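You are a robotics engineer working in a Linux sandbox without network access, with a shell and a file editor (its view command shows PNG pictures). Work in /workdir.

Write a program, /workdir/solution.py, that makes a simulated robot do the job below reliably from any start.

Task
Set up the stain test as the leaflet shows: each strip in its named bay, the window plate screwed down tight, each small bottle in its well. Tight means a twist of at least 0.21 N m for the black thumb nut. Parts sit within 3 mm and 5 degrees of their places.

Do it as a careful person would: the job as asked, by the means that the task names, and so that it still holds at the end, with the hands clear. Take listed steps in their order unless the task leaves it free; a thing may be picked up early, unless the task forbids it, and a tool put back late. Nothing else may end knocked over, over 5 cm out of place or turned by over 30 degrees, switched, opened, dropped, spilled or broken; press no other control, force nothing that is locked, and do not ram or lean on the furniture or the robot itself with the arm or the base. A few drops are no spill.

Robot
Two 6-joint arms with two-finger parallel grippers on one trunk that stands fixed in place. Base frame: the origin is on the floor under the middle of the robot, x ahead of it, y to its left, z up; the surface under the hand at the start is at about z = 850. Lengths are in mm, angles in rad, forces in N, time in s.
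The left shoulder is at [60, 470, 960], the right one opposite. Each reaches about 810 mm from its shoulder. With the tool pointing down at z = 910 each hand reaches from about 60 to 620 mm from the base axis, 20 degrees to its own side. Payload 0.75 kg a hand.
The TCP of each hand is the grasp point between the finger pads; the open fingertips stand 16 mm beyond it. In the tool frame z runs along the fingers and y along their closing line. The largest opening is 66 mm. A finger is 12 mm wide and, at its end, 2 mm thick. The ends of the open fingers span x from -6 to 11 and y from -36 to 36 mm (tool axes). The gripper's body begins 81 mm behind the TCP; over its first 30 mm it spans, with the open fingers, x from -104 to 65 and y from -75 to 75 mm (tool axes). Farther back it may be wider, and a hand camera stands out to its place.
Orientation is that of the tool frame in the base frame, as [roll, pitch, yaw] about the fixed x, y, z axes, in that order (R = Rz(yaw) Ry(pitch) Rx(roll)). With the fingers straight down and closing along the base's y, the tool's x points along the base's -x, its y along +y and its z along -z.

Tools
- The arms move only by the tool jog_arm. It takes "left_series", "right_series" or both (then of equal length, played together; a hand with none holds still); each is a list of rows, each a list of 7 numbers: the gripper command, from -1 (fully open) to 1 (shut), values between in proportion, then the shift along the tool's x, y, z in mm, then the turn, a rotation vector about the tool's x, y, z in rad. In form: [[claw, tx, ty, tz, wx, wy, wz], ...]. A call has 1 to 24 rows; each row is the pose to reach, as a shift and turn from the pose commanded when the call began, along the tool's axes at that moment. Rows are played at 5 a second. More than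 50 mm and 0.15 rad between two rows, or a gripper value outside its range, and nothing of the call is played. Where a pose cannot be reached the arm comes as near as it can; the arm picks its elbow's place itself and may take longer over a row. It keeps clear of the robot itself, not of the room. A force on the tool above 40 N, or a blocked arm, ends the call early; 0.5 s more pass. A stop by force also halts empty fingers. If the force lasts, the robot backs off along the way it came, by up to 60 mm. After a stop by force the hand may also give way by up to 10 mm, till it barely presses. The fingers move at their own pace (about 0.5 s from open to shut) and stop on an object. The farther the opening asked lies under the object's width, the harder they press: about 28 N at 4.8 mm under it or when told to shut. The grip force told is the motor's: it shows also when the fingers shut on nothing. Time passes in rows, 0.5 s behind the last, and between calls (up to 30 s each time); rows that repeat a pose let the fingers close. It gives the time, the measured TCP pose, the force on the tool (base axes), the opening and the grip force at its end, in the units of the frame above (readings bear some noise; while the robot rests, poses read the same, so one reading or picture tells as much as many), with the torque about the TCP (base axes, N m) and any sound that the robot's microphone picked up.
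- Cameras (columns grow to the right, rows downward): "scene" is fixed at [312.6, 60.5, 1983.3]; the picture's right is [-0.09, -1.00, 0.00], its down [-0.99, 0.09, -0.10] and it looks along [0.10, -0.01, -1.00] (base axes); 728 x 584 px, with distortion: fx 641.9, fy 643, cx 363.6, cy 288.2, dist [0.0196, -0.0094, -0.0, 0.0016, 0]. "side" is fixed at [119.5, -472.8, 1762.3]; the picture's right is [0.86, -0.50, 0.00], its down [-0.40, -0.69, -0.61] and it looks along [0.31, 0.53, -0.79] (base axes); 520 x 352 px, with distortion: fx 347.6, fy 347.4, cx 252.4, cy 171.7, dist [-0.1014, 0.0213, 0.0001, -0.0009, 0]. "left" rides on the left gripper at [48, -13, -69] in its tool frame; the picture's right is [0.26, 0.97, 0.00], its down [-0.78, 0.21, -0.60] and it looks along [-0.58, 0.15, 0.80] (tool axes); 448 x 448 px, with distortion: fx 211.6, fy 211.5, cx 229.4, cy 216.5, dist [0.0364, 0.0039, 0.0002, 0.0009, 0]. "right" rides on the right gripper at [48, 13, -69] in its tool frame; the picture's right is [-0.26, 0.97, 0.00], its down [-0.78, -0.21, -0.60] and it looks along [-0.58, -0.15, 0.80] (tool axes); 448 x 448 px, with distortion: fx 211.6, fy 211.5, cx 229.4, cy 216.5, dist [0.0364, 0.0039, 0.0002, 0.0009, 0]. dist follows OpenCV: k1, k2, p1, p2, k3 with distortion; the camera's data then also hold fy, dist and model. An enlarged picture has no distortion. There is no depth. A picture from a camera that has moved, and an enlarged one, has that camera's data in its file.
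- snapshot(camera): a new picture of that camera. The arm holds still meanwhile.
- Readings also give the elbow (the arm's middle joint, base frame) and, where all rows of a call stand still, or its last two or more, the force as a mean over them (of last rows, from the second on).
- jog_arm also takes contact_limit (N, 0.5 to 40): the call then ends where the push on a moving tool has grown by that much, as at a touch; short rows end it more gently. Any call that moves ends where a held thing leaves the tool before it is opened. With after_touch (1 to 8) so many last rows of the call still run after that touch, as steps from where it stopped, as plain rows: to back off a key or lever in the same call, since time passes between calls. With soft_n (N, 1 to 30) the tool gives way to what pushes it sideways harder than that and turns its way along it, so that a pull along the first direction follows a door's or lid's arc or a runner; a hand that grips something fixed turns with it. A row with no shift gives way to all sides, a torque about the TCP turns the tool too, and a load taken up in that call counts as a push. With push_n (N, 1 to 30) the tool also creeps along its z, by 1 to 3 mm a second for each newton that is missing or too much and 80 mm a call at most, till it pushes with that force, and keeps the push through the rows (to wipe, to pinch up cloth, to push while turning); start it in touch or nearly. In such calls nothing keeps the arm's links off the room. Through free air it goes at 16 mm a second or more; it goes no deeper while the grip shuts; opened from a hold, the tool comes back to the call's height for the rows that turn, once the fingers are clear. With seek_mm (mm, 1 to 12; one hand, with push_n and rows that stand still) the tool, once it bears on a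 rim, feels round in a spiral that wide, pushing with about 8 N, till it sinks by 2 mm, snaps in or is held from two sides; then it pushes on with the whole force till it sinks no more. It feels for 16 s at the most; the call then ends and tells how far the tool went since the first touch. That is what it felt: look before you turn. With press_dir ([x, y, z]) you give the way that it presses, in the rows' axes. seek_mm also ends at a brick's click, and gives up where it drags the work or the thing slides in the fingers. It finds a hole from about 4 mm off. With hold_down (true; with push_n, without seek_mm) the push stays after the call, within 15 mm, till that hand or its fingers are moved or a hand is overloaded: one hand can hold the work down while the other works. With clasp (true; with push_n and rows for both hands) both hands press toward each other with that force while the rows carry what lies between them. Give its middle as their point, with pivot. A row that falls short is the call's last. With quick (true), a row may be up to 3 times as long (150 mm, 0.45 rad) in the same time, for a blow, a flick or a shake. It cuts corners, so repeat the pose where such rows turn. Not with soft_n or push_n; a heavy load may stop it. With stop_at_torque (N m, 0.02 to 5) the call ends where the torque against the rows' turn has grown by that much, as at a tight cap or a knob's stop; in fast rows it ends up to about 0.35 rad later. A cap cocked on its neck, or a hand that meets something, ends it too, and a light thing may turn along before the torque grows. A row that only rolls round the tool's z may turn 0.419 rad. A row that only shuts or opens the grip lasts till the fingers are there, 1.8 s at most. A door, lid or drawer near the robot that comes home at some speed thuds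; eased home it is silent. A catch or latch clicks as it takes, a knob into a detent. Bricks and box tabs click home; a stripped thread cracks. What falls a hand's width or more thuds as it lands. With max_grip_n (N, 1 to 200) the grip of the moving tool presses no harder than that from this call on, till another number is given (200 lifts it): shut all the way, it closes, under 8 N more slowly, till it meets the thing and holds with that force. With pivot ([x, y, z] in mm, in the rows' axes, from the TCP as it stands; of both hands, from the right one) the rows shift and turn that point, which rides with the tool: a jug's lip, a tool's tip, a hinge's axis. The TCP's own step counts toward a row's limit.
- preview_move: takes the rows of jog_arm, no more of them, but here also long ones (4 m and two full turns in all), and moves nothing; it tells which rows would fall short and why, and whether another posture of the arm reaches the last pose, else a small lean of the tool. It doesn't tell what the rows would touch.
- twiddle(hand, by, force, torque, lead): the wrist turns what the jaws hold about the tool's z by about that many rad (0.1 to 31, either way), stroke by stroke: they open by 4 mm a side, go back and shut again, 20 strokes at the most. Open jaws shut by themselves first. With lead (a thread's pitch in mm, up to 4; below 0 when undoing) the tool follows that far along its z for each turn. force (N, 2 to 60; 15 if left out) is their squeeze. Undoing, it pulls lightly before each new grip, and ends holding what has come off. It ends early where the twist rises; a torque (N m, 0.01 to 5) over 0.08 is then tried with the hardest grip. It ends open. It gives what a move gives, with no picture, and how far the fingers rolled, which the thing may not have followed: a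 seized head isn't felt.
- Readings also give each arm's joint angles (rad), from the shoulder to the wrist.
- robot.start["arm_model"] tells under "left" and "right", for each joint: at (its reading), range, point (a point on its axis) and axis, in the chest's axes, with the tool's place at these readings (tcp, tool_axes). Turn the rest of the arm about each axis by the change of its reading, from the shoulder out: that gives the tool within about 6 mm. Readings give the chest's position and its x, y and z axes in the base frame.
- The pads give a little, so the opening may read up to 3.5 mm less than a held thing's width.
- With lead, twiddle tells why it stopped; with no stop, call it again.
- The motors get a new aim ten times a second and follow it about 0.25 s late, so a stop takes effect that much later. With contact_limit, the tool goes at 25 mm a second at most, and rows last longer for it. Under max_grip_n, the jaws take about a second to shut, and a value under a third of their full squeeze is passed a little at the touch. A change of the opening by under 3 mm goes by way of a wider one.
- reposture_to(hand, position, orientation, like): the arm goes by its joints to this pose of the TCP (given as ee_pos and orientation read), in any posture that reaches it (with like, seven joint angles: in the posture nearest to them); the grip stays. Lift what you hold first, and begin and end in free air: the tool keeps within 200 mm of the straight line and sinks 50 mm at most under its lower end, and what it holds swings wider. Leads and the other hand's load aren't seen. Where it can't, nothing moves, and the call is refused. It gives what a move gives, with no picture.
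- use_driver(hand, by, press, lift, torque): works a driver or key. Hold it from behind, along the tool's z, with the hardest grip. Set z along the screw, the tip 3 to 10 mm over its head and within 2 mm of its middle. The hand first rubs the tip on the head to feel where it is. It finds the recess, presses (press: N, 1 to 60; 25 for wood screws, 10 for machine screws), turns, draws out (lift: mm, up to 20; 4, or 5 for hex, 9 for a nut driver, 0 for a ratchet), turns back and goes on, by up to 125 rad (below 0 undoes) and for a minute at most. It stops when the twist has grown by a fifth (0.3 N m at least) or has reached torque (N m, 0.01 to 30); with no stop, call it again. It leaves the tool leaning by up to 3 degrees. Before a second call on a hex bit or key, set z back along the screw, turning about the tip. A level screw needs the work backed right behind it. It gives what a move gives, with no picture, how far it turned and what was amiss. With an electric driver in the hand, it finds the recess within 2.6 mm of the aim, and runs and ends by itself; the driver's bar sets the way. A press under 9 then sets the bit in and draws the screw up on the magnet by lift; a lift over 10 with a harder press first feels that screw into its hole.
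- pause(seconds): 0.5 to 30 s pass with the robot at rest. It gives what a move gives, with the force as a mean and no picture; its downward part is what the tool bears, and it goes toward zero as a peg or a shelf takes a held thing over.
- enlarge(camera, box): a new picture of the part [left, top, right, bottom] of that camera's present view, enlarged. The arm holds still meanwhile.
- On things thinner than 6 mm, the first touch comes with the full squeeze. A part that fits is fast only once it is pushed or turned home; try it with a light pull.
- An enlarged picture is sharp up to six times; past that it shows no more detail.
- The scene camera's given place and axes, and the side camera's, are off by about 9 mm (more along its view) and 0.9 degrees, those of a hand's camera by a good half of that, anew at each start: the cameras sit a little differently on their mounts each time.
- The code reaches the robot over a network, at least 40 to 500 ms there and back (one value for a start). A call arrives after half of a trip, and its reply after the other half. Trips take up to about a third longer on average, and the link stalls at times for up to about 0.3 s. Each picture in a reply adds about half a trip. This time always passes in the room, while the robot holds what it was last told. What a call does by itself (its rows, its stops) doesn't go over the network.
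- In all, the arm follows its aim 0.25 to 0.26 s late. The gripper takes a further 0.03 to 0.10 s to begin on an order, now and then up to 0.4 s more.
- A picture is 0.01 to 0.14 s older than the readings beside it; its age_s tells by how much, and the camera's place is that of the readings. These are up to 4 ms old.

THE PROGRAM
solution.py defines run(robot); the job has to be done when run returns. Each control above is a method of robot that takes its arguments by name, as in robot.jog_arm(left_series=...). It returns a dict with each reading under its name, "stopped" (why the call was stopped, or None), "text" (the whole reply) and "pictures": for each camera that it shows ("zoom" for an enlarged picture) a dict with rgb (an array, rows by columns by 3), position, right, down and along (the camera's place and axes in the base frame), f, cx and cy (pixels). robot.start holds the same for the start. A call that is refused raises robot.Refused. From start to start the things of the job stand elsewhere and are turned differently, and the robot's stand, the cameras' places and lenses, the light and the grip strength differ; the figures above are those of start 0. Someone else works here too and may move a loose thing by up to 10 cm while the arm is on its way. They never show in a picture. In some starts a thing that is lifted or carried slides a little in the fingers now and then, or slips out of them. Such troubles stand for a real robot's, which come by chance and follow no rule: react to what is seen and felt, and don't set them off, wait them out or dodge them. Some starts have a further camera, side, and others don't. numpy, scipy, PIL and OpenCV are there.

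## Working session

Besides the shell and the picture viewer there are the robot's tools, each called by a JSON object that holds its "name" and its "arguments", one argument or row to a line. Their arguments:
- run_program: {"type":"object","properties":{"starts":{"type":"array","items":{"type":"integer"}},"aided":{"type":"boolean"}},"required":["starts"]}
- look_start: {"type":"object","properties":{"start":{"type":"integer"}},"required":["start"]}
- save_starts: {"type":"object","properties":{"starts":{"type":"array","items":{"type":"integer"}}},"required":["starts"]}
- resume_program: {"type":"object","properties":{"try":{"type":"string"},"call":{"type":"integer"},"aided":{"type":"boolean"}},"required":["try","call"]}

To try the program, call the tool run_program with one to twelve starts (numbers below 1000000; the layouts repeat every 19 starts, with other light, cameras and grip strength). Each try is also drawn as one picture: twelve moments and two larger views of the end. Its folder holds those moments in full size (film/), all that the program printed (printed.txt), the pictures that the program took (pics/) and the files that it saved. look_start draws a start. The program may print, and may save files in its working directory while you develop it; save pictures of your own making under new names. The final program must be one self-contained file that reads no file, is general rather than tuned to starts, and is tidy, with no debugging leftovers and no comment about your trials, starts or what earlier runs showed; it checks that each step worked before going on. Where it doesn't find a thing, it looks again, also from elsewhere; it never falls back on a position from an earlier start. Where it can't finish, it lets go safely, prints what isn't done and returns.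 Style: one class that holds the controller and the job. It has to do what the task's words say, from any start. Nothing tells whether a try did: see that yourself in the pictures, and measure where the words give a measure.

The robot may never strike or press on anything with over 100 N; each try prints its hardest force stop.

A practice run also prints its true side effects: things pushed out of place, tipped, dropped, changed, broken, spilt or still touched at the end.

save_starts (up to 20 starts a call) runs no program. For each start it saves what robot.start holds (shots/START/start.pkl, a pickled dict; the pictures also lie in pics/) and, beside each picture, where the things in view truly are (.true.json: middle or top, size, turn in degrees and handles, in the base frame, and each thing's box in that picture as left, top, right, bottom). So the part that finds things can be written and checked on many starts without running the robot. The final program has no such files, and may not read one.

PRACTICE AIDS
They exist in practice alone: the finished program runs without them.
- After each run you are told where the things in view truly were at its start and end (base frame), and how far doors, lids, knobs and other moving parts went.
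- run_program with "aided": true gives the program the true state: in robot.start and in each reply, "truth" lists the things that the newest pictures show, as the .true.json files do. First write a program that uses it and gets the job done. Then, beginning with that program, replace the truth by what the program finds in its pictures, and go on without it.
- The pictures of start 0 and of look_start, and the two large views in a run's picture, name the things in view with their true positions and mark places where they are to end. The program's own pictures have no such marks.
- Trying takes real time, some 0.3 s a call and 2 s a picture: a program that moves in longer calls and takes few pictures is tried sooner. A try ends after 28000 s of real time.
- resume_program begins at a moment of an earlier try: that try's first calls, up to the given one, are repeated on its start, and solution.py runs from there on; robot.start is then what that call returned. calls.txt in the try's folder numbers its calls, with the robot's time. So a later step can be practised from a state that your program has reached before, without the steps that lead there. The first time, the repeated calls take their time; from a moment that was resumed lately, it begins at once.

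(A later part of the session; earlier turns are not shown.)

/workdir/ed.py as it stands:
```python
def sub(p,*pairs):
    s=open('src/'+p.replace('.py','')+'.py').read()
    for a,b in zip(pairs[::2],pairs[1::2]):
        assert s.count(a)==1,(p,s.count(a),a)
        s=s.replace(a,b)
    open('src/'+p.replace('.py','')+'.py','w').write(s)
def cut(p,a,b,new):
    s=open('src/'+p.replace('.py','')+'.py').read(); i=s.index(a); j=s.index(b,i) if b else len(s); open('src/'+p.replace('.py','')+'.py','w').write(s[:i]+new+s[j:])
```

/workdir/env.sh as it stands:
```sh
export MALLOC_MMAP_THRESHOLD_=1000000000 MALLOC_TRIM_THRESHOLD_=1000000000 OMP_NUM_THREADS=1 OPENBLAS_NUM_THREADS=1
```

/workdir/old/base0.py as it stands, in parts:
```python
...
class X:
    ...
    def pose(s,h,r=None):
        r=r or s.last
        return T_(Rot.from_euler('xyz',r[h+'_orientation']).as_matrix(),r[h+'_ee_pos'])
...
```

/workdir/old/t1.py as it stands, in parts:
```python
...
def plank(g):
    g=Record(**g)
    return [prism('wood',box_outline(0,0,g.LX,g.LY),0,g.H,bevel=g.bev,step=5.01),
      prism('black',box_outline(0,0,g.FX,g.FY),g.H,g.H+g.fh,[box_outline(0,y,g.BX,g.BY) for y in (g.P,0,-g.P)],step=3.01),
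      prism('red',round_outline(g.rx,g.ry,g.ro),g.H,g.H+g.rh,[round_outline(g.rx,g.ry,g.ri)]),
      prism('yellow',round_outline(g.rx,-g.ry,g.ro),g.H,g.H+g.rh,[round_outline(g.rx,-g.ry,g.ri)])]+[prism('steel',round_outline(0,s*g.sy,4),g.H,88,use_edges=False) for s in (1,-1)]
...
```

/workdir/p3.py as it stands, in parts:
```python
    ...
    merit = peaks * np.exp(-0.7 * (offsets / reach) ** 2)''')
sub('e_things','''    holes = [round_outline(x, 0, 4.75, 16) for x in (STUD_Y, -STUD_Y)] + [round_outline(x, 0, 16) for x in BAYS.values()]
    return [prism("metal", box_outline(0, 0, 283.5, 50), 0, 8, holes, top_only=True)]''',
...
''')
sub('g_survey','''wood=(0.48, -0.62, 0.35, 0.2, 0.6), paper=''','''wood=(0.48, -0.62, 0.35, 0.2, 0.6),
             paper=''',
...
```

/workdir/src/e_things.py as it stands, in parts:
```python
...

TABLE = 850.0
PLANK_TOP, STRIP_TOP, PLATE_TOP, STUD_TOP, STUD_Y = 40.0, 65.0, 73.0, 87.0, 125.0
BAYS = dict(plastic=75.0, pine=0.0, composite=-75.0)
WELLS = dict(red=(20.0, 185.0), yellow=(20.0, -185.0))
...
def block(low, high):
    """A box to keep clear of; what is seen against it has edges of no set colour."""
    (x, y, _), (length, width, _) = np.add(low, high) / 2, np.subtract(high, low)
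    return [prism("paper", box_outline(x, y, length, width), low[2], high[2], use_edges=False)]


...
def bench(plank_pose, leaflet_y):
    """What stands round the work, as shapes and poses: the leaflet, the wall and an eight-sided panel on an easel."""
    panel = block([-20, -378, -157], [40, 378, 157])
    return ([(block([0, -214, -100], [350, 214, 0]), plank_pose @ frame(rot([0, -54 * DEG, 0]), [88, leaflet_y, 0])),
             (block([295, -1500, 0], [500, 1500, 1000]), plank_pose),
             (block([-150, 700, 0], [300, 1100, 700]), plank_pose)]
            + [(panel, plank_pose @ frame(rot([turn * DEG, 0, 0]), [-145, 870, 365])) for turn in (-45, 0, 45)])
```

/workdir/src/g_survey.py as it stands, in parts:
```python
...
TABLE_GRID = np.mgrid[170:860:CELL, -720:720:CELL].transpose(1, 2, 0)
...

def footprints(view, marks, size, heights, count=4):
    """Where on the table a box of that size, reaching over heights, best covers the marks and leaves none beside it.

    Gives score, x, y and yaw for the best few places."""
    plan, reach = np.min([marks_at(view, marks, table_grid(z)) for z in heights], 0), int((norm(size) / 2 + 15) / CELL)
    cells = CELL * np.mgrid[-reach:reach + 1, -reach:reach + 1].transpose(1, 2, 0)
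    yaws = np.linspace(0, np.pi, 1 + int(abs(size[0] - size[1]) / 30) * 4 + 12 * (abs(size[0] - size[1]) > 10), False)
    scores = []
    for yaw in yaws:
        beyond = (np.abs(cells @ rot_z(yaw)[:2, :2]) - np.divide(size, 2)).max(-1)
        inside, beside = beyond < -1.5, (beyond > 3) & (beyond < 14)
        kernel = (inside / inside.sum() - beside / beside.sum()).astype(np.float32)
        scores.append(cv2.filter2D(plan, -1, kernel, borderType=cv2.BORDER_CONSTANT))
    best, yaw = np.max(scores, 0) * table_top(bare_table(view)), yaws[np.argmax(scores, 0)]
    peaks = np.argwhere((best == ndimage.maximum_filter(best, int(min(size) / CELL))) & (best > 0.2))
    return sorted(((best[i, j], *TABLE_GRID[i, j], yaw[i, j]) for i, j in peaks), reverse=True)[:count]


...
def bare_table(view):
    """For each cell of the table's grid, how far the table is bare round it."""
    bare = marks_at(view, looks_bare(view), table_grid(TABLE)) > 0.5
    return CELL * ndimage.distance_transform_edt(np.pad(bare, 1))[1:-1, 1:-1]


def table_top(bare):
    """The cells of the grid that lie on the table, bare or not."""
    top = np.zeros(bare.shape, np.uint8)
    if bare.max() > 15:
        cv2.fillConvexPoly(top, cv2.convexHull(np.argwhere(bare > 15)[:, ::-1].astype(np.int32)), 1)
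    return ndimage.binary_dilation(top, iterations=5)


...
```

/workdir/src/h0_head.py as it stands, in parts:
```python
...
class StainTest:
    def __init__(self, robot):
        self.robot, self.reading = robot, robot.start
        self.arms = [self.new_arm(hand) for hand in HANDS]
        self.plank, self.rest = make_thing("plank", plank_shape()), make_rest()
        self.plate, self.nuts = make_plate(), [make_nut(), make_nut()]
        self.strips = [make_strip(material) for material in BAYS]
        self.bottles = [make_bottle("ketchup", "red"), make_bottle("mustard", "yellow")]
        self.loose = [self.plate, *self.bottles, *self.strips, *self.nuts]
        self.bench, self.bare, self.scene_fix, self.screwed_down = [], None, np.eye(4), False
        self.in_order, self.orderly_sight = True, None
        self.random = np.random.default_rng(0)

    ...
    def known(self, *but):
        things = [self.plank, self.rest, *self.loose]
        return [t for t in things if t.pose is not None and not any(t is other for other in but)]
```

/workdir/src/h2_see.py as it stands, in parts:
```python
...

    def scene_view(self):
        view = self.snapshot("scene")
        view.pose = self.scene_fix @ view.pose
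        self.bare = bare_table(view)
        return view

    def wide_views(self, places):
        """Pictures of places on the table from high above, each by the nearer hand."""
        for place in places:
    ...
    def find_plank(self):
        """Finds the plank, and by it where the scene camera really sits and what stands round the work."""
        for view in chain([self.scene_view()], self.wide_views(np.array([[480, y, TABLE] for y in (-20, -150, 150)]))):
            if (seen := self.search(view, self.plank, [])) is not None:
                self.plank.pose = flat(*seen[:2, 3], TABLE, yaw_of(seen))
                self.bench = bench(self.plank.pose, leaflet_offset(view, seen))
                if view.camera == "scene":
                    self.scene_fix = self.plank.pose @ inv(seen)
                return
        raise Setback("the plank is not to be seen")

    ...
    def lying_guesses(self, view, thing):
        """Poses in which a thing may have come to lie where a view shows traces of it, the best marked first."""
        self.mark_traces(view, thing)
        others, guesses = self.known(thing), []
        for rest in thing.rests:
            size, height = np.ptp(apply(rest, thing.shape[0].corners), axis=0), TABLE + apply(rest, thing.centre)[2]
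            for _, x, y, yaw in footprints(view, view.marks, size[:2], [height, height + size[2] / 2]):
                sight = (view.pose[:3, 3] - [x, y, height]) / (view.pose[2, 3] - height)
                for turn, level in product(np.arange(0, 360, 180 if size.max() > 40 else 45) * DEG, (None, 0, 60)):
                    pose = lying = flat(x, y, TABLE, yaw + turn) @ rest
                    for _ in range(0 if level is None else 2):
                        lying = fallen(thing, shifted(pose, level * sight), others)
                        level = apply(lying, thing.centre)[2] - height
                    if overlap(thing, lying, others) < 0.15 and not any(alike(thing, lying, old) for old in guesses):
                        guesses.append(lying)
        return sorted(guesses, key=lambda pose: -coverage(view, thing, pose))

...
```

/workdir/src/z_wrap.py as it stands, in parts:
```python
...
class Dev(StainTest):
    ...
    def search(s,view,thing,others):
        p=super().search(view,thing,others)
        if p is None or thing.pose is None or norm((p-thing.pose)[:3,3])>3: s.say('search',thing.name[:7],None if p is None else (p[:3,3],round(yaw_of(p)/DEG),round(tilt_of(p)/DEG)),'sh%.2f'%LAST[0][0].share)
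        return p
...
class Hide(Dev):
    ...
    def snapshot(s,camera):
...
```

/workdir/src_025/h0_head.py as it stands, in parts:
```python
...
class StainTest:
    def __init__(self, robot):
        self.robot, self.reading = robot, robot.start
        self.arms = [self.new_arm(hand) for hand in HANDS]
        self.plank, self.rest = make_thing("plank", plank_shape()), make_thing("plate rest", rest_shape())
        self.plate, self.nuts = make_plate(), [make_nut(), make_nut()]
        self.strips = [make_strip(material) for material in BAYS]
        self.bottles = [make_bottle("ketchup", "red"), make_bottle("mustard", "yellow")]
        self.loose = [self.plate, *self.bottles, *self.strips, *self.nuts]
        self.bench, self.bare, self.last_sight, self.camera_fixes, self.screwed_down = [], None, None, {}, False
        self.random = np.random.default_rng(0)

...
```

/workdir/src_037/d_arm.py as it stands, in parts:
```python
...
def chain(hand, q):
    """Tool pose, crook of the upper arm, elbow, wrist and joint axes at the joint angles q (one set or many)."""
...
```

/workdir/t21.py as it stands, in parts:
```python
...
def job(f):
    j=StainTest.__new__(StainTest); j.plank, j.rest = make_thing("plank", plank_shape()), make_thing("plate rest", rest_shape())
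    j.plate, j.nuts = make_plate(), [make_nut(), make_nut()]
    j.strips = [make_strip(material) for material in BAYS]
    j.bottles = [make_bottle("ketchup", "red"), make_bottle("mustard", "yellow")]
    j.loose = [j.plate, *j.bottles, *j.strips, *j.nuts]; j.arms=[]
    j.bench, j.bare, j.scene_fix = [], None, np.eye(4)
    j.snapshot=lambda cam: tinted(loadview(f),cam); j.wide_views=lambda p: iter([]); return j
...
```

{"name": "run_program", "arguments": {
  "starts": [305,306],
  "aided": true
}}

```text
start 305: the program ran to its end; ended at 2093 s after 741 calls; force stops 0; side effects: none; picture: runs/045_start305/film.png
truly, at the start (base frame, mm): plastic test strip middle [591.0, 269.0, 862.0], turned 103.0 degrees; pine test strip middle [382.0, 322.0, 862.0], turned 23.0 degrees; composite test strip middle [356.0, 190.0, 862.0], turned 138.0 degrees; window plate middle [366.0, -35.0, 868.0], turned -84.0 degrees; small ketchup bottle middle [437.0, -326.0, 920.0], turned 19.0 degrees; small mustard bottle middle [559.0, -532.0, 920.0], turned 138.0 degrees; black thumb nut middle [371.0, -226.0, 859.0], turned -166.0 degrees; black thumb nut middle [452.0, -429.0, 859.0], turned 100.0 degrees; plate rest middle [366.0, -35.0, 857.0], turned -84.0 degrees; stain test plank middle [510.0, -60.0, 894.0], turned -90.0 degrees; stain test leaflet middle [714.0, -75.0, 983.0], turned -87.0 degrees
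truly, at the end (base frame, mm): plastic test strip middle [510.0, 15.0, 903.0], turned 90.0 degrees; pine test strip middle [419.0, 23.0, 875.0], turned -176.0 degrees; composite test strip middle [356.0, 190.0, 862.0], turned 138.0 degrees; window plate middle [366.0, -35.0, 868.0], turned -84.0 degrees; small ketchup bottle middle [437.0, -326.0, 920.0], turned 19.0 degrees; small mustard bottle middle [559.0, -532.0, 920.0], turned 138.0 degrees; black thumb nut middle [371.0, -226.0, 859.0], turned -166.0 degrees; black thumb nut middle [452.0, -429.0, 859.0], turned 100.0 degrees; plate rest middle [366.0, -35.0, 857.0], turned -84.0 degrees; stain test plank middle [510.0, -60.0, 894.0], turned -90.0 degrees
  File "solution.py", line 2127, in call
    if s.n>s.cap or s.reading['time']>1.9*s.cap: raise SystemExit('call cap')
                                                 ^^^^^^^^^^^^^^^^^^^^^^^^^^^^
SystemExit: call cap

start 306: the program ran to its end; ended at 275 s after 120 calls; force stops 0; side effects: none; picture: runs/045_start306/film.png
truly, at the start (base frame, mm): plastic test strip middle [627.0, 327.0, 862.0], turned -40.0 degrees; pine test strip middle [503.0, 278.0, 862.0], turned -13.0 degrees; composite test strip middle [354.0, 318.0, 862.0], turned 20.0 degrees; window plate middle [372.0, -89.0, 868.0], turned -92.0 degrees; small ketchup bottle middle [627.0, -380.0, 920.0], turned -147.0 degrees; small mustard bottle middle [542.0, -344.0, 920.0], turned -22.0 degrees; black thumb nut middle [432.0, -482.0, 859.0], turned -115.0 degrees; black thumb nut middle [525.0, -424.0, 859.0], turned 159.0 degrees; plate rest middle [372.0, -89.0, 857.0], turned -92.0 degrees; stain test plank middle [510.0, -60.0, 894.0],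 turned -90.0 degrees; stain test leaflet middle [704.0, 14.0, 983.0], turned -93.0 degrees
truly, at the end (base frame, mm): plastic test strip middle [627.0, 327.0, 862.0], turned -40.0 degrees; pine test strip middle [503.0, 278.0, 862.0], turned -13.0 degrees; composite test strip middle [354.0, 318.0, 862.0], turned 20.0 degrees; window plate middle [372.0, -89.0, 868.0], turned -92.0 degrees; small ketchup bottle middle [627.0, -380.0, 920.0], turned -147.0 degrees; small mustard bottle middle [531.0, -245.0, 961.0], turned -7.0 degrees; black thumb nut middle [432.0, -482.0, 859.0], turned -115.0 degrees; black thumb nut middle [525.0, -424.0, 859.0], turned 159.0 degrees; plate rest middle [372.0, -89.0, 857.0], turned -92.0 degrees
```

```bash
cd /workdir; grep -E 'HIDE|Trying|Giving|Not done|Traceback|leant|FELL|DRAG|NEIGH|TRACKED|INSPECT|search plank|SEAT' runs/045_start305/log.txt | cut -c1-150 | head -60; head -24 runs/045_start305/log.txt | cut -c1-150
```

```text
#7 t17  HIDE plank -80 [510 -60 880]
#7 t17  search plank None sh0.22
#14 t34  search plank (array([503.6, -58.8, 848. ]), -2, 2) sh0.00
#15 t34  search plank None sh0.22
#40 t90  search plank None sh0.22
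Trying again: the plastic strip is not where it was.
#50 t115  search plank None sh0.22
#58 t140  INSPECT scene plastic strip 11 2 sc0.96 -> (array([ 73. , 278.9,  12. ]), 14, 0) 11.4s
#58 t140  TRACKED plastic strip False TRUE [63, 281, 12] y106 t0
#92 t212  SEAT 1 plastic strip True [-0.8 -0.5  0.2 -0.1 -0.3 -0.3] sh0.93 n73 0.94 0.52 0.71 0.64 0.59 0.81 0.93 TRUE [0, 75, 53] y90 t0
#96 t221  search plank None sh0.22
#104 t247  SEAT 2 plastic strip True [-0.1 -0.6 -0.3 -0.3 -0.7  0.4] sh0.95 n84 0.94 0.59 0.82 0.77 0.88 0.58 0.95 TRUE [0, 75, 53] y90 t0
#105 t247  search plank None sh0.22
Trying again: the pine strip is not where it was.
#115 t275  search plank None sh0.22
#123 t301  INSPECT scene pine strip 12 2 sc1.04 -> (array([-115.3,  387.9,   11.8]), -69, 1) 9.7s
#135 t340  INSPECT scene pine strip 6 2 sc0.43 -> (array([ 363.2, -326.4,   25.1]), 90, 90) 10.3s
#135 t340  TRACKED pine strip False TRUE [-128, 382, 12] y23 t0
#163 t405  search plank None sh0.22
Trying again: the fingers did not close on the pine strip.
#184 t444  search plank None sh0.22
#196 t476  INSPECT scene pine strip 10 2 sc0.59 -> (array([ 314.4, -228.4,   38.7]), -18, 49) 10.0s
#210 t516  INSPECT scene pine strip 4 2 sc0.42 -> (array([ 348.2, -327.8,   53. ]), 6, 72) 9.8s
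#224 t559  INSPECT scene pine strip 2 2 sc0.46 -> (array([ 360.2, -490.5,   36.9]), -180, 42) 8.4s
#237 t602  INSPECT left pine strip 7 2 sc0.61 -> (array([335. , 274.3,  25.2]), 89, 90) 7.8s
#249 t640  INSPECT left pine strip 4 2 sc0.55 -> (array([ 323.8, -337.4,   26.7]), 100, 25) 10.0s
#273 t700  INSPECT left pine strip 6 2 sc0.36 -> (array([ 298.3, -598.6,   27.3]), 77, 90) 9.9s
#278 t727  INSPECT left pine strip 5 0 sc0.59 -> (array([340.4, 560.7,  27.7]), 101, 90) 2.6s
#286 t750  INSPECT left pine strip 7 2 sc0.55 -> (array([348.2, 310.8,  12.8]), 88, 0) 7.1s
#294 t778  INSPECT left pine strip 5 2 sc0.61 -> (array([343.6, 528.9,  25.2]), -92, 90) 6.2s
#317 t841  INSPECT right pine strip 6 2 sc0.55 -> (array([ 303.7, -610.3,   25.4]), -92, 90) 9.2s
#327 t878  INSPECT right pine strip 4 2 sc0.60 -> (array([ 292.6, -317. ,   20. ]), -96, 145) 9.1s
#345 t926  INSPECT right pine strip 8 2 sc0.60 -> (array([ 302.9, -536.4,   25.4]), 87, 90) 9.1s
#358 t969  INSPECT left pine strip 8 2 sc0.66 -> (array([323. , 534.7,  26.9]), 89, 46) 5.2s
#375 t1022  INSPECT right pine strip 2 2 sc0.59 -> (array([ 274.1, -257.7,   58.6]), 67, 108) 8.3s
#392 t1066  INSPECT right pine strip 13 2 sc0.65 -> (array([ 292.1, -618.8,   33.7]), -95, 44) 8.6s
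#409 t1112  INSPECT right pine strip 4 2 sc0.60 -> (array([ 274.4, -431.6,   33.3]), 72, 43) 8.4s
#422 t1155  INSPECT left pine strip 14 2 sc0.58 -> (array([336.9, 385.7,  25.6]), 87, 90) 6.3s
#439 t1197  INSPECT left pine strip 2 2 sc0.45 -> (array([ 327.6, -427. ,   19.6]), 59, 173) 8.6s
#456 t1243  INSPECT left pine strip 4 2 sc0.65 -> (array([ 303.2, -542.3,   25.3]), 88, 90) 9.4s
#485 t1310  INSPECT right pine strip 5 2 sc0.77 -> (array([ 289.4, -453.6,   38.4]), -101, 48) 10.3s
#493 t1341  INSPECT right pine strip 4 2 sc0.62 -> (array([342.2, 500. ,  25.3]), 87, 90) 5.8s
#501 t1369  INSPECT right pine strip 4 2 sc0.68 -> (array([329.7, 470.3,  20.8]), 119, 38) 6.7s
#501 t1369  TRACKED pine strip False None
Trying again: the pine strip is not to be seen.
#503 t1382  search plank None sh0.22
#513 t1408  INSPECT scene pine strip 6 2 sc0.45 -> (array([ 385.4, -310.6,   32.5]), 3, 29) 7.8s
#523 t1442  INSPECT scene pine strip 2 2 sc0.40 -> (array([ 358.6, -373.9,   26.4]), -91, 100) 5.6s
#539 t1483  INSPECT scene pine strip 2 2 sc0.45 -> (array([ 375. , -478.7,   46.3]), -3, 43) 6.3s
#544 t1506  INSPECT left pine strip 5 0 sc0.59 -> (array([339.6, 560.1,  28.4]), -89, 90) 2.5s
#552 t1529  INSPECT left pine strip 7 2 sc0.58 -> (array([314.7, 278.1,  30.8]), 96, 56) 6.5s
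#560 t1556  INSPECT left pine strip 7 2 sc0.68 -> (array([322. , 543.5,  28.7]), 86, 47) 5.9s
#583 t1619  INSPECT right pine strip 10 2 sc0.64 -> (array([ 301.2, -529.5,   25.3]), 87, 90) 8.8s
#593 t1654  INSPECT right pine strip 6 2 sc0.52 -> (array([ 299.8, -305.1,   25. ]), 88, 90) 7.9s
#607 t1694  INSPECT right pine strip 4 2 sc0.70 -> (array([ 283.6, -332.7,   42.8]), 139, 124) 7.9s
#612 t1717  INSPECT left pine strip 9 0 sc0.65 -> (array([318.6, 613.1,  22.1]), 87, 23) 2.8s
#629 t1764  INSPECT right pine strip 6 2 sc0.50 -> (array([ 295.7, -241.4,   32.6]), 57, 29) 8.7s
#646 t1810  INSPECT right pine strip 9 2 sc0.49 -> (array([ 302. , -542. ,   25.2]), 89, 90) 9.0s
#667 t1861  INSPECT right pine strip 5 2 sc0.58 -> (array([ 290.3, -508.2,   33.7]), -179, 148) 9.6s
#680 t1905  INSPECT left pine strip 16 2 sc0.58 -> (array([337.1, 381.4,  25.5]), 87, 90) 6.3s
#3 t8  swing left 2 miss [ 4 12 -2 -2 -1  5]
#6 t17  swing right 2 miss [ 5 18 -5 -2 -2  1]
#7 t17  HIDE plank -80 [510 -60 880]
#7 t17  search plank None sh0.22
#9 t25  swing right 1 miss [ -3  -4  -2   1 -11   0]
#11 t27  FINGERS [-6.3  3.1  8.1 -0.6 -0.2  0.5] [ 6.3 -3.  -8.2  0.6  0.2 -0.5] sh0.94 n122
#14 t34  swing right 1 miss [ 4 16  0 -2  4  5]
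#14 t34  search plank (array([503.6, -58.8, 848. ]), -2, 2) sh0.00
#15 t34  search plank None sh0.22
#15 t34  search window  (array([392.1, -47.5, 864. ]), -84, 0) sh0.98
#15 t34  search ketchup (array([ 462.2, -335.1,  850. ]), 0, 0) sh0.91
#15 t34  search mustard (array([ 584.7, -541. ,  850. ]), 0, 0) sh0.82
#15 t34  search plastic (array([613.9, 256.7, 850. ]), 13, 0) sh0.90
#15 t34  search pine st (array([407.2, 306.3, 850. ]), -67, 0) sh1.00
#15 t34  search composi (array([382.8, 176. , 850. ]), 48, 0) sh0.87
#15 t34  search thumb n (array([ 480., -438.,  850.]), 0, 0) sh0.98
#15 t34  search thumb n (array([ 398.3, -236.1,  850. ]), 0, 0) sh0.80
#15 t34  STATE survey
#17 t48  swing left 1 miss [ 1 -4 -4 -3 -4  1]
#19 t49  FINGERS [ 2.1 -1.4  3.2  0.3  0.3 -0.1] [-2.   1.4 -3.3 -0.3 -0.3  0.1] sh0.97 n132
#20 t49  see plank [ 9.1  2.1 -1.5  0.9 -0.7  1.9] sh0.99 n501 
#22 t55  swing left 1 miss [ 0 -6 -2 -1 -1 -4]
#23 t55  see plank [ 2.3 -0.1  0.5  0.4 -0.6  0.1] sh0.96 n364 
#25 t61  swing left 1 miss [ 1 -7 -6 -3 -1  3]
```

```bash
cd /workdir; . ./env.sh; python - <<'E'
from ed import *
sub('g_survey','def footprints(view, marks, size, heights, count=4):','def footprints(view, marks, size, heights, far=np.inf):',
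'''    Gives score, x, y and yaw for the best few places."""''','''    Gives score, x, y and yaw for the best few places with an x under far."""''',
'''    best, yaw = np.max(scores, 0) * table_top(bare_table(view)), yaws[np.argmax(scores, 0)]
''','''    table = table_top(bare_table(view)) & (TABLE_GRID[..., 0] < far)
    best, yaw = np.max(scores, 0) * table, yaws[np.argmax(scores, 0)]
''','reverse=True)[:count]','reverse=True)[:4]')
sub('e_things','PLANK_TOP, STRIP_TOP','WALL = 295.0\nPLANK_TOP, STRIP_TOP','(block([295, -1500, 0]','(block([WALL, -1500, 0]')
sub('e_things','TABLE = 850.0\nWALL = 295.0\n','# The height of the table, and how far behind the plank\'s middle the wall stands.\nTABLE, WALL = 850.0, 295.0\n')
sub('h2_see','''        others, guesses = self.known(thing), []
''','''        others, guesses, far = self.known(thing), [], self.plank.pose[0, 3] + WALL - 35
''','[height, height + size[2] / 2]):','[height, height + size[2] / 2], far):',
'''    def scene_view(self):
        view = self.snapshot("scene")
        view.pose = self.scene_fix @ view.pose
''','''    def scene_view(self):
        """A picture from the scene camera. The plank, the first time it is seen, tells where the camera really sits."""
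        view = self.snapshot("scene")
        if self.scene_fix is None and (seen := self.search(view, self.plank, [])) is not None:
            self.scene_fix = self.plank.pose @ inv(seen)
        if self.scene_fix is not None:
            view.pose = self.scene_fix @ view.pose
''',
'''        """Finds the plank, and by it where the scene camera really sits and what stands round the work."""
        for view in chain([self.scene_view()], self.wide_views(np.array([[480, y, TABLE] for y in (-20, -150, 150)]))):
''','''        """Finds the plank, in the scene's view or else from the hands, and by it what stands round the work."""
        ahead = np.array([[480, y, TABLE] for y in (-20, -150, 150)])
        for view in chain([self.snapshot("scene")], self.wide_views(ahead)):
''','''                if view.camera == "scene":
                    self.scene_fix = self.plank.pose @ inv(seen)
''','')
sub('h0_head','[], None, np.eye(4), False','[], None, None, False')
s=open('t21.py').read().replace('[], None, np.eye(4)','[], None, None'); open('t21.py','w').write(s)
E
python lint.py | tail -3; python t21.py runs/038_start* runs/035_start* runs/043_start{316,320,335,144} | cut -c1-170
```

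```text
unused globals []
undefined attrs set() unused set()
2119 lines; long: []
1000 plank 4 0.0 leaf -9 wi 1/1.00 | ke 2/0.92 | mu 2/0.83 | pl 0/1.00 | pi 1/0.78 | co 1/1.00 | th 2/0.87 | th 1/0.90 4.7s
1001 plank 27 -0.5 leaf -3 wi 2/0.99 | ke 3/0.93 | mu 3/0.93 | pl 1/1.00 | pi 2/1.00 | co 1/1.00 | th 1/1.00 | th 2/1.00 4.3s
1002 plank 34 0.1 leaf 1 wi 0/1.00 | ke 2/0.91 | mu 1/0.86 | pl 1/1.00 | pi 3/1.00 | co 2/1.00 | th 2/0.90 | th 0/0.85 4.4s
1003 plank 10 -1.0 leaf 3 wi 1/1.00 | ke 1/0.92 | mu 1/0.81 | pl 1/1.00 | pi 0/1.00 | co 1/1.00 | th 0/0.85 | th 0/0.84 4.2s
1004 plank 24 0.5  wi 1/1.00 | ke 0/0.86 | mu 1/0.90 | pl 4/1.00 | pi 2/1.00 | co 3/1.00 | th 1/1.00 | th 1/1.00 4.2s
1005 plank 12 0.3  wi 1/1.00 | ke 1/0.86 | mu 1/0.78 | pl 3/1.00 | pi 4/1.00 | co 1/0.99 | th 1/1.00 | th 1/1.00 4.4s
1006 plank 15 -0.3 leaf -1 wi 1/1.00 | ke 1/0.89 | mu 1/0.91 | pl 1/1.00 | pi 1/0.98 | co 0/1.00 | th 0/0.93 | th 0/0.82 4.1s
1007 plank 23 -0.4  wi 0/1.00 | ke 0/0.85 | mu 1/0.87 | pl 2/0.99 | pi 2/1.00 | co 2/1.00 | th 0/1.00 | th 1/0.94 4.2s
1008 plank 8 -0.0  wi 2/0.99 | ke 1/0.97 | mu 2/0.90 | pl 1/1.00 | pi 1/1.00 | co 0/1.00 | th 1/1.00 | th 1/0.98 4.5s
1009 plank 13 -0.1  wi 1/1.00 | ke 2/0.88 | mu 1/0.74 | pl 0/0.99 | pi 1/1.00 | co 1/1.00 | th 2/1.00 | th 2/0.98 4.5s
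1010 plank 5 -0.4  wi 1/1.00 | ke 1/0.87 | mu 2/0.86 | pl 1/1.00 | pi 0/1.00 | co 0/1.00 | th 1/0.96 | th 1/0.99 4.3s
1011 plank 10 -1.4 leaf -1 wi 1/1.00 | ke 1/0.95 | mu 1/0.89 | pl 1/1.00 | pi 1/1.00 | co 0/1.00 | th 1/1.00 | th 1/0.86 4.1s
209 plank 24 0.1  wi 1/0.99 | ke 2/0.81 | mu 2/0.78 | pl 2/1.00 | pi 2/1.00 | co 2/1.00 | th 1/0.88 | th 1/1.00 4.3s
210 plank 18 0.8  wi 2/1.00 | ke 1/0.92 | mu 3/0.92 | pl 2/0.95 | pi 1/1.00 | co 0/1.00 | th 2/0.90 | th 1/0.87 4.2s
211 plank 15 1.8  wi 1/1.00 | ke 1/0.86 | mu 0/0.83 | pl 1/0.99 | pi 1/1.00 | co 0/1.00 | th 0/1.00 | th 0/1.00 4.3s
212 plank 14 0.1  wi 1/1.00 | ke 1/0.93 | mu 2/0.83 | pl 1/1.00 | pi 1/1.00 | co 1/1.00 | th 1/0.87 | th 1/0.92 4.2s
213 plank 15 1.0 leaf -5 wi 0/1.00 | ke 2/0.92 | mu 1/0.90 | pl 3/0.64 | pi 1/1.00 | co 1/1.00 | th 0/0.90 | th 0/0.86 4.2s
214 plank 10 1.1 leaf 3 wi 1/1.00 | ke 1/0.91 | mu 0/0.92 | pl 2/1.00 | pi 2/1.00 | co 3/1.00 | th 0/1.00 | th 1/1.00 4.5s
215 plank 16 -0.3 leaf 1 wi 1/1.00 | ke 1/0.81 | mu 2/0.79 | pl 1/1.00 | pi 1/1.00 | co 1/1.00 | th 2/0.90 | th 1/1.00 4.2s
216 plank 27 0.3 leaf 3 wi 2/1.00 | ke 2/0.88 | mu 4/0.70 | pl 1/1.00 | pi 1/1.00 | co 1/1.00 | th 2/1.00 | th 2/1.00 4.3s
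217 plank 5 -1.0 leaf -2 wi 1/0.99 | ke 1/0.93 | mu 1/0.89 | pl 1/0.96 | pi 0/1.00 | co 0/1.00 | th 1/0.99 | th 1/0.97 4.3s
218 plank 8 0.1  wi 2/0.99 | ke 1/0.93 | mu 2/0.72 | pl 2/1.00 | pi 2/1.00 | co 1/1.00 | th 1/1.00 | th 0/1.00 4.1s
219 plank 16 0.8 leaf 2 wi 2/0.97 | ke 1/0.91 | mu 1/0.90 | pl 1/1.00 | pi 0/1.00 | co 0/1.00 | th 0/0.97 | th 1/0.92 4.1s
225 plank 22 -0.3  wi 1/1.00 | ke 0/0.91 | mu 0/0.88 | pl 2/1.00 | pi 1/1.00 | co 1/1.00 | th 0/0.93 | th 1/1.00 4.3s
316 plank 15 -0.5 leaf -5 wi 1/1.00 | ke 1/0.84 | mu 1/0.89 | pl 1/1.00 | pi 2/0.57 | co 1/1.00 | th 1/0.79 | th 0/0.90 4.3s
320 plank 22 -0.1  wi 0/1.00 | ke 2/0.92 | mu 2/0.90 | pl 1/0.80 | pi 1/1.00 | co 1/1.00 | th 1/0.84 | th 2/0.99 4.3s
335 plank 13 0.4 leaf -13 wi 0/1.00 | ke 2/0.96 | mu 1/0.87 | pl 1/0.99 | pi 2/0.78 | co 1/1.00 | th 1/0.89 | th 1/0.94 4.7s
144 plank 11 -0.7 leaf -5 wi 0/1.00 | ke 1/0.87 | mu 0/0.86 | pl 1/0.82 | pi 1/0.99 | co 0/1.00 | th 1/0.99 | th 1/0.96 5.3s
```

```bash
cd /workdir; cp -r src src_046; cat src/[a-h]*.py > solution.py; wc -l solution.py; . ./env.sh; python -c "import ast;ast.parse(open('solution.py').read())"; python lint.py | tail -4; tail -30 solution.py
```

```text
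2118 solution.py
unused local .0 in genexpr
unused globals []
undefined attrs set() unused set()
2119 lines; long: []
                self.rise(arm)

    def withdraw(self):
        """Sets down whatever a hand still holds, and parks the arms."""
        steps = [self.clear_hands] + [partial(step, arm) for step in (self.let_down, self.park) for arm in self.arms]
        for step in steps:
            with suppress(Exception):
                step()

    def do_job(self):
        """Works through the steps. Whatever goes wrong in one, the hands are lifted clear and it is begun again."""
        setbacks = Counter()
        while steps := self.steps_left():
            words, step = steps[0]
            try:
                step()
            except Exception as setback:
                setbacks[words] += 1
                with suppress(Exception):
                    self.recover()
                if setbacks[words] > 7 or self.reading["time"] > PATIENCE:
                    print(f"Giving up: {setback}.")
                    break
                print(f"Trying again: {setback}.")
        self.withdraw()
        print("\n".join(f"Not done: {words}." for words, _ in steps) or "The stain test is set up.")


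def run(robot):
    StainTest(robot).do_job()
```

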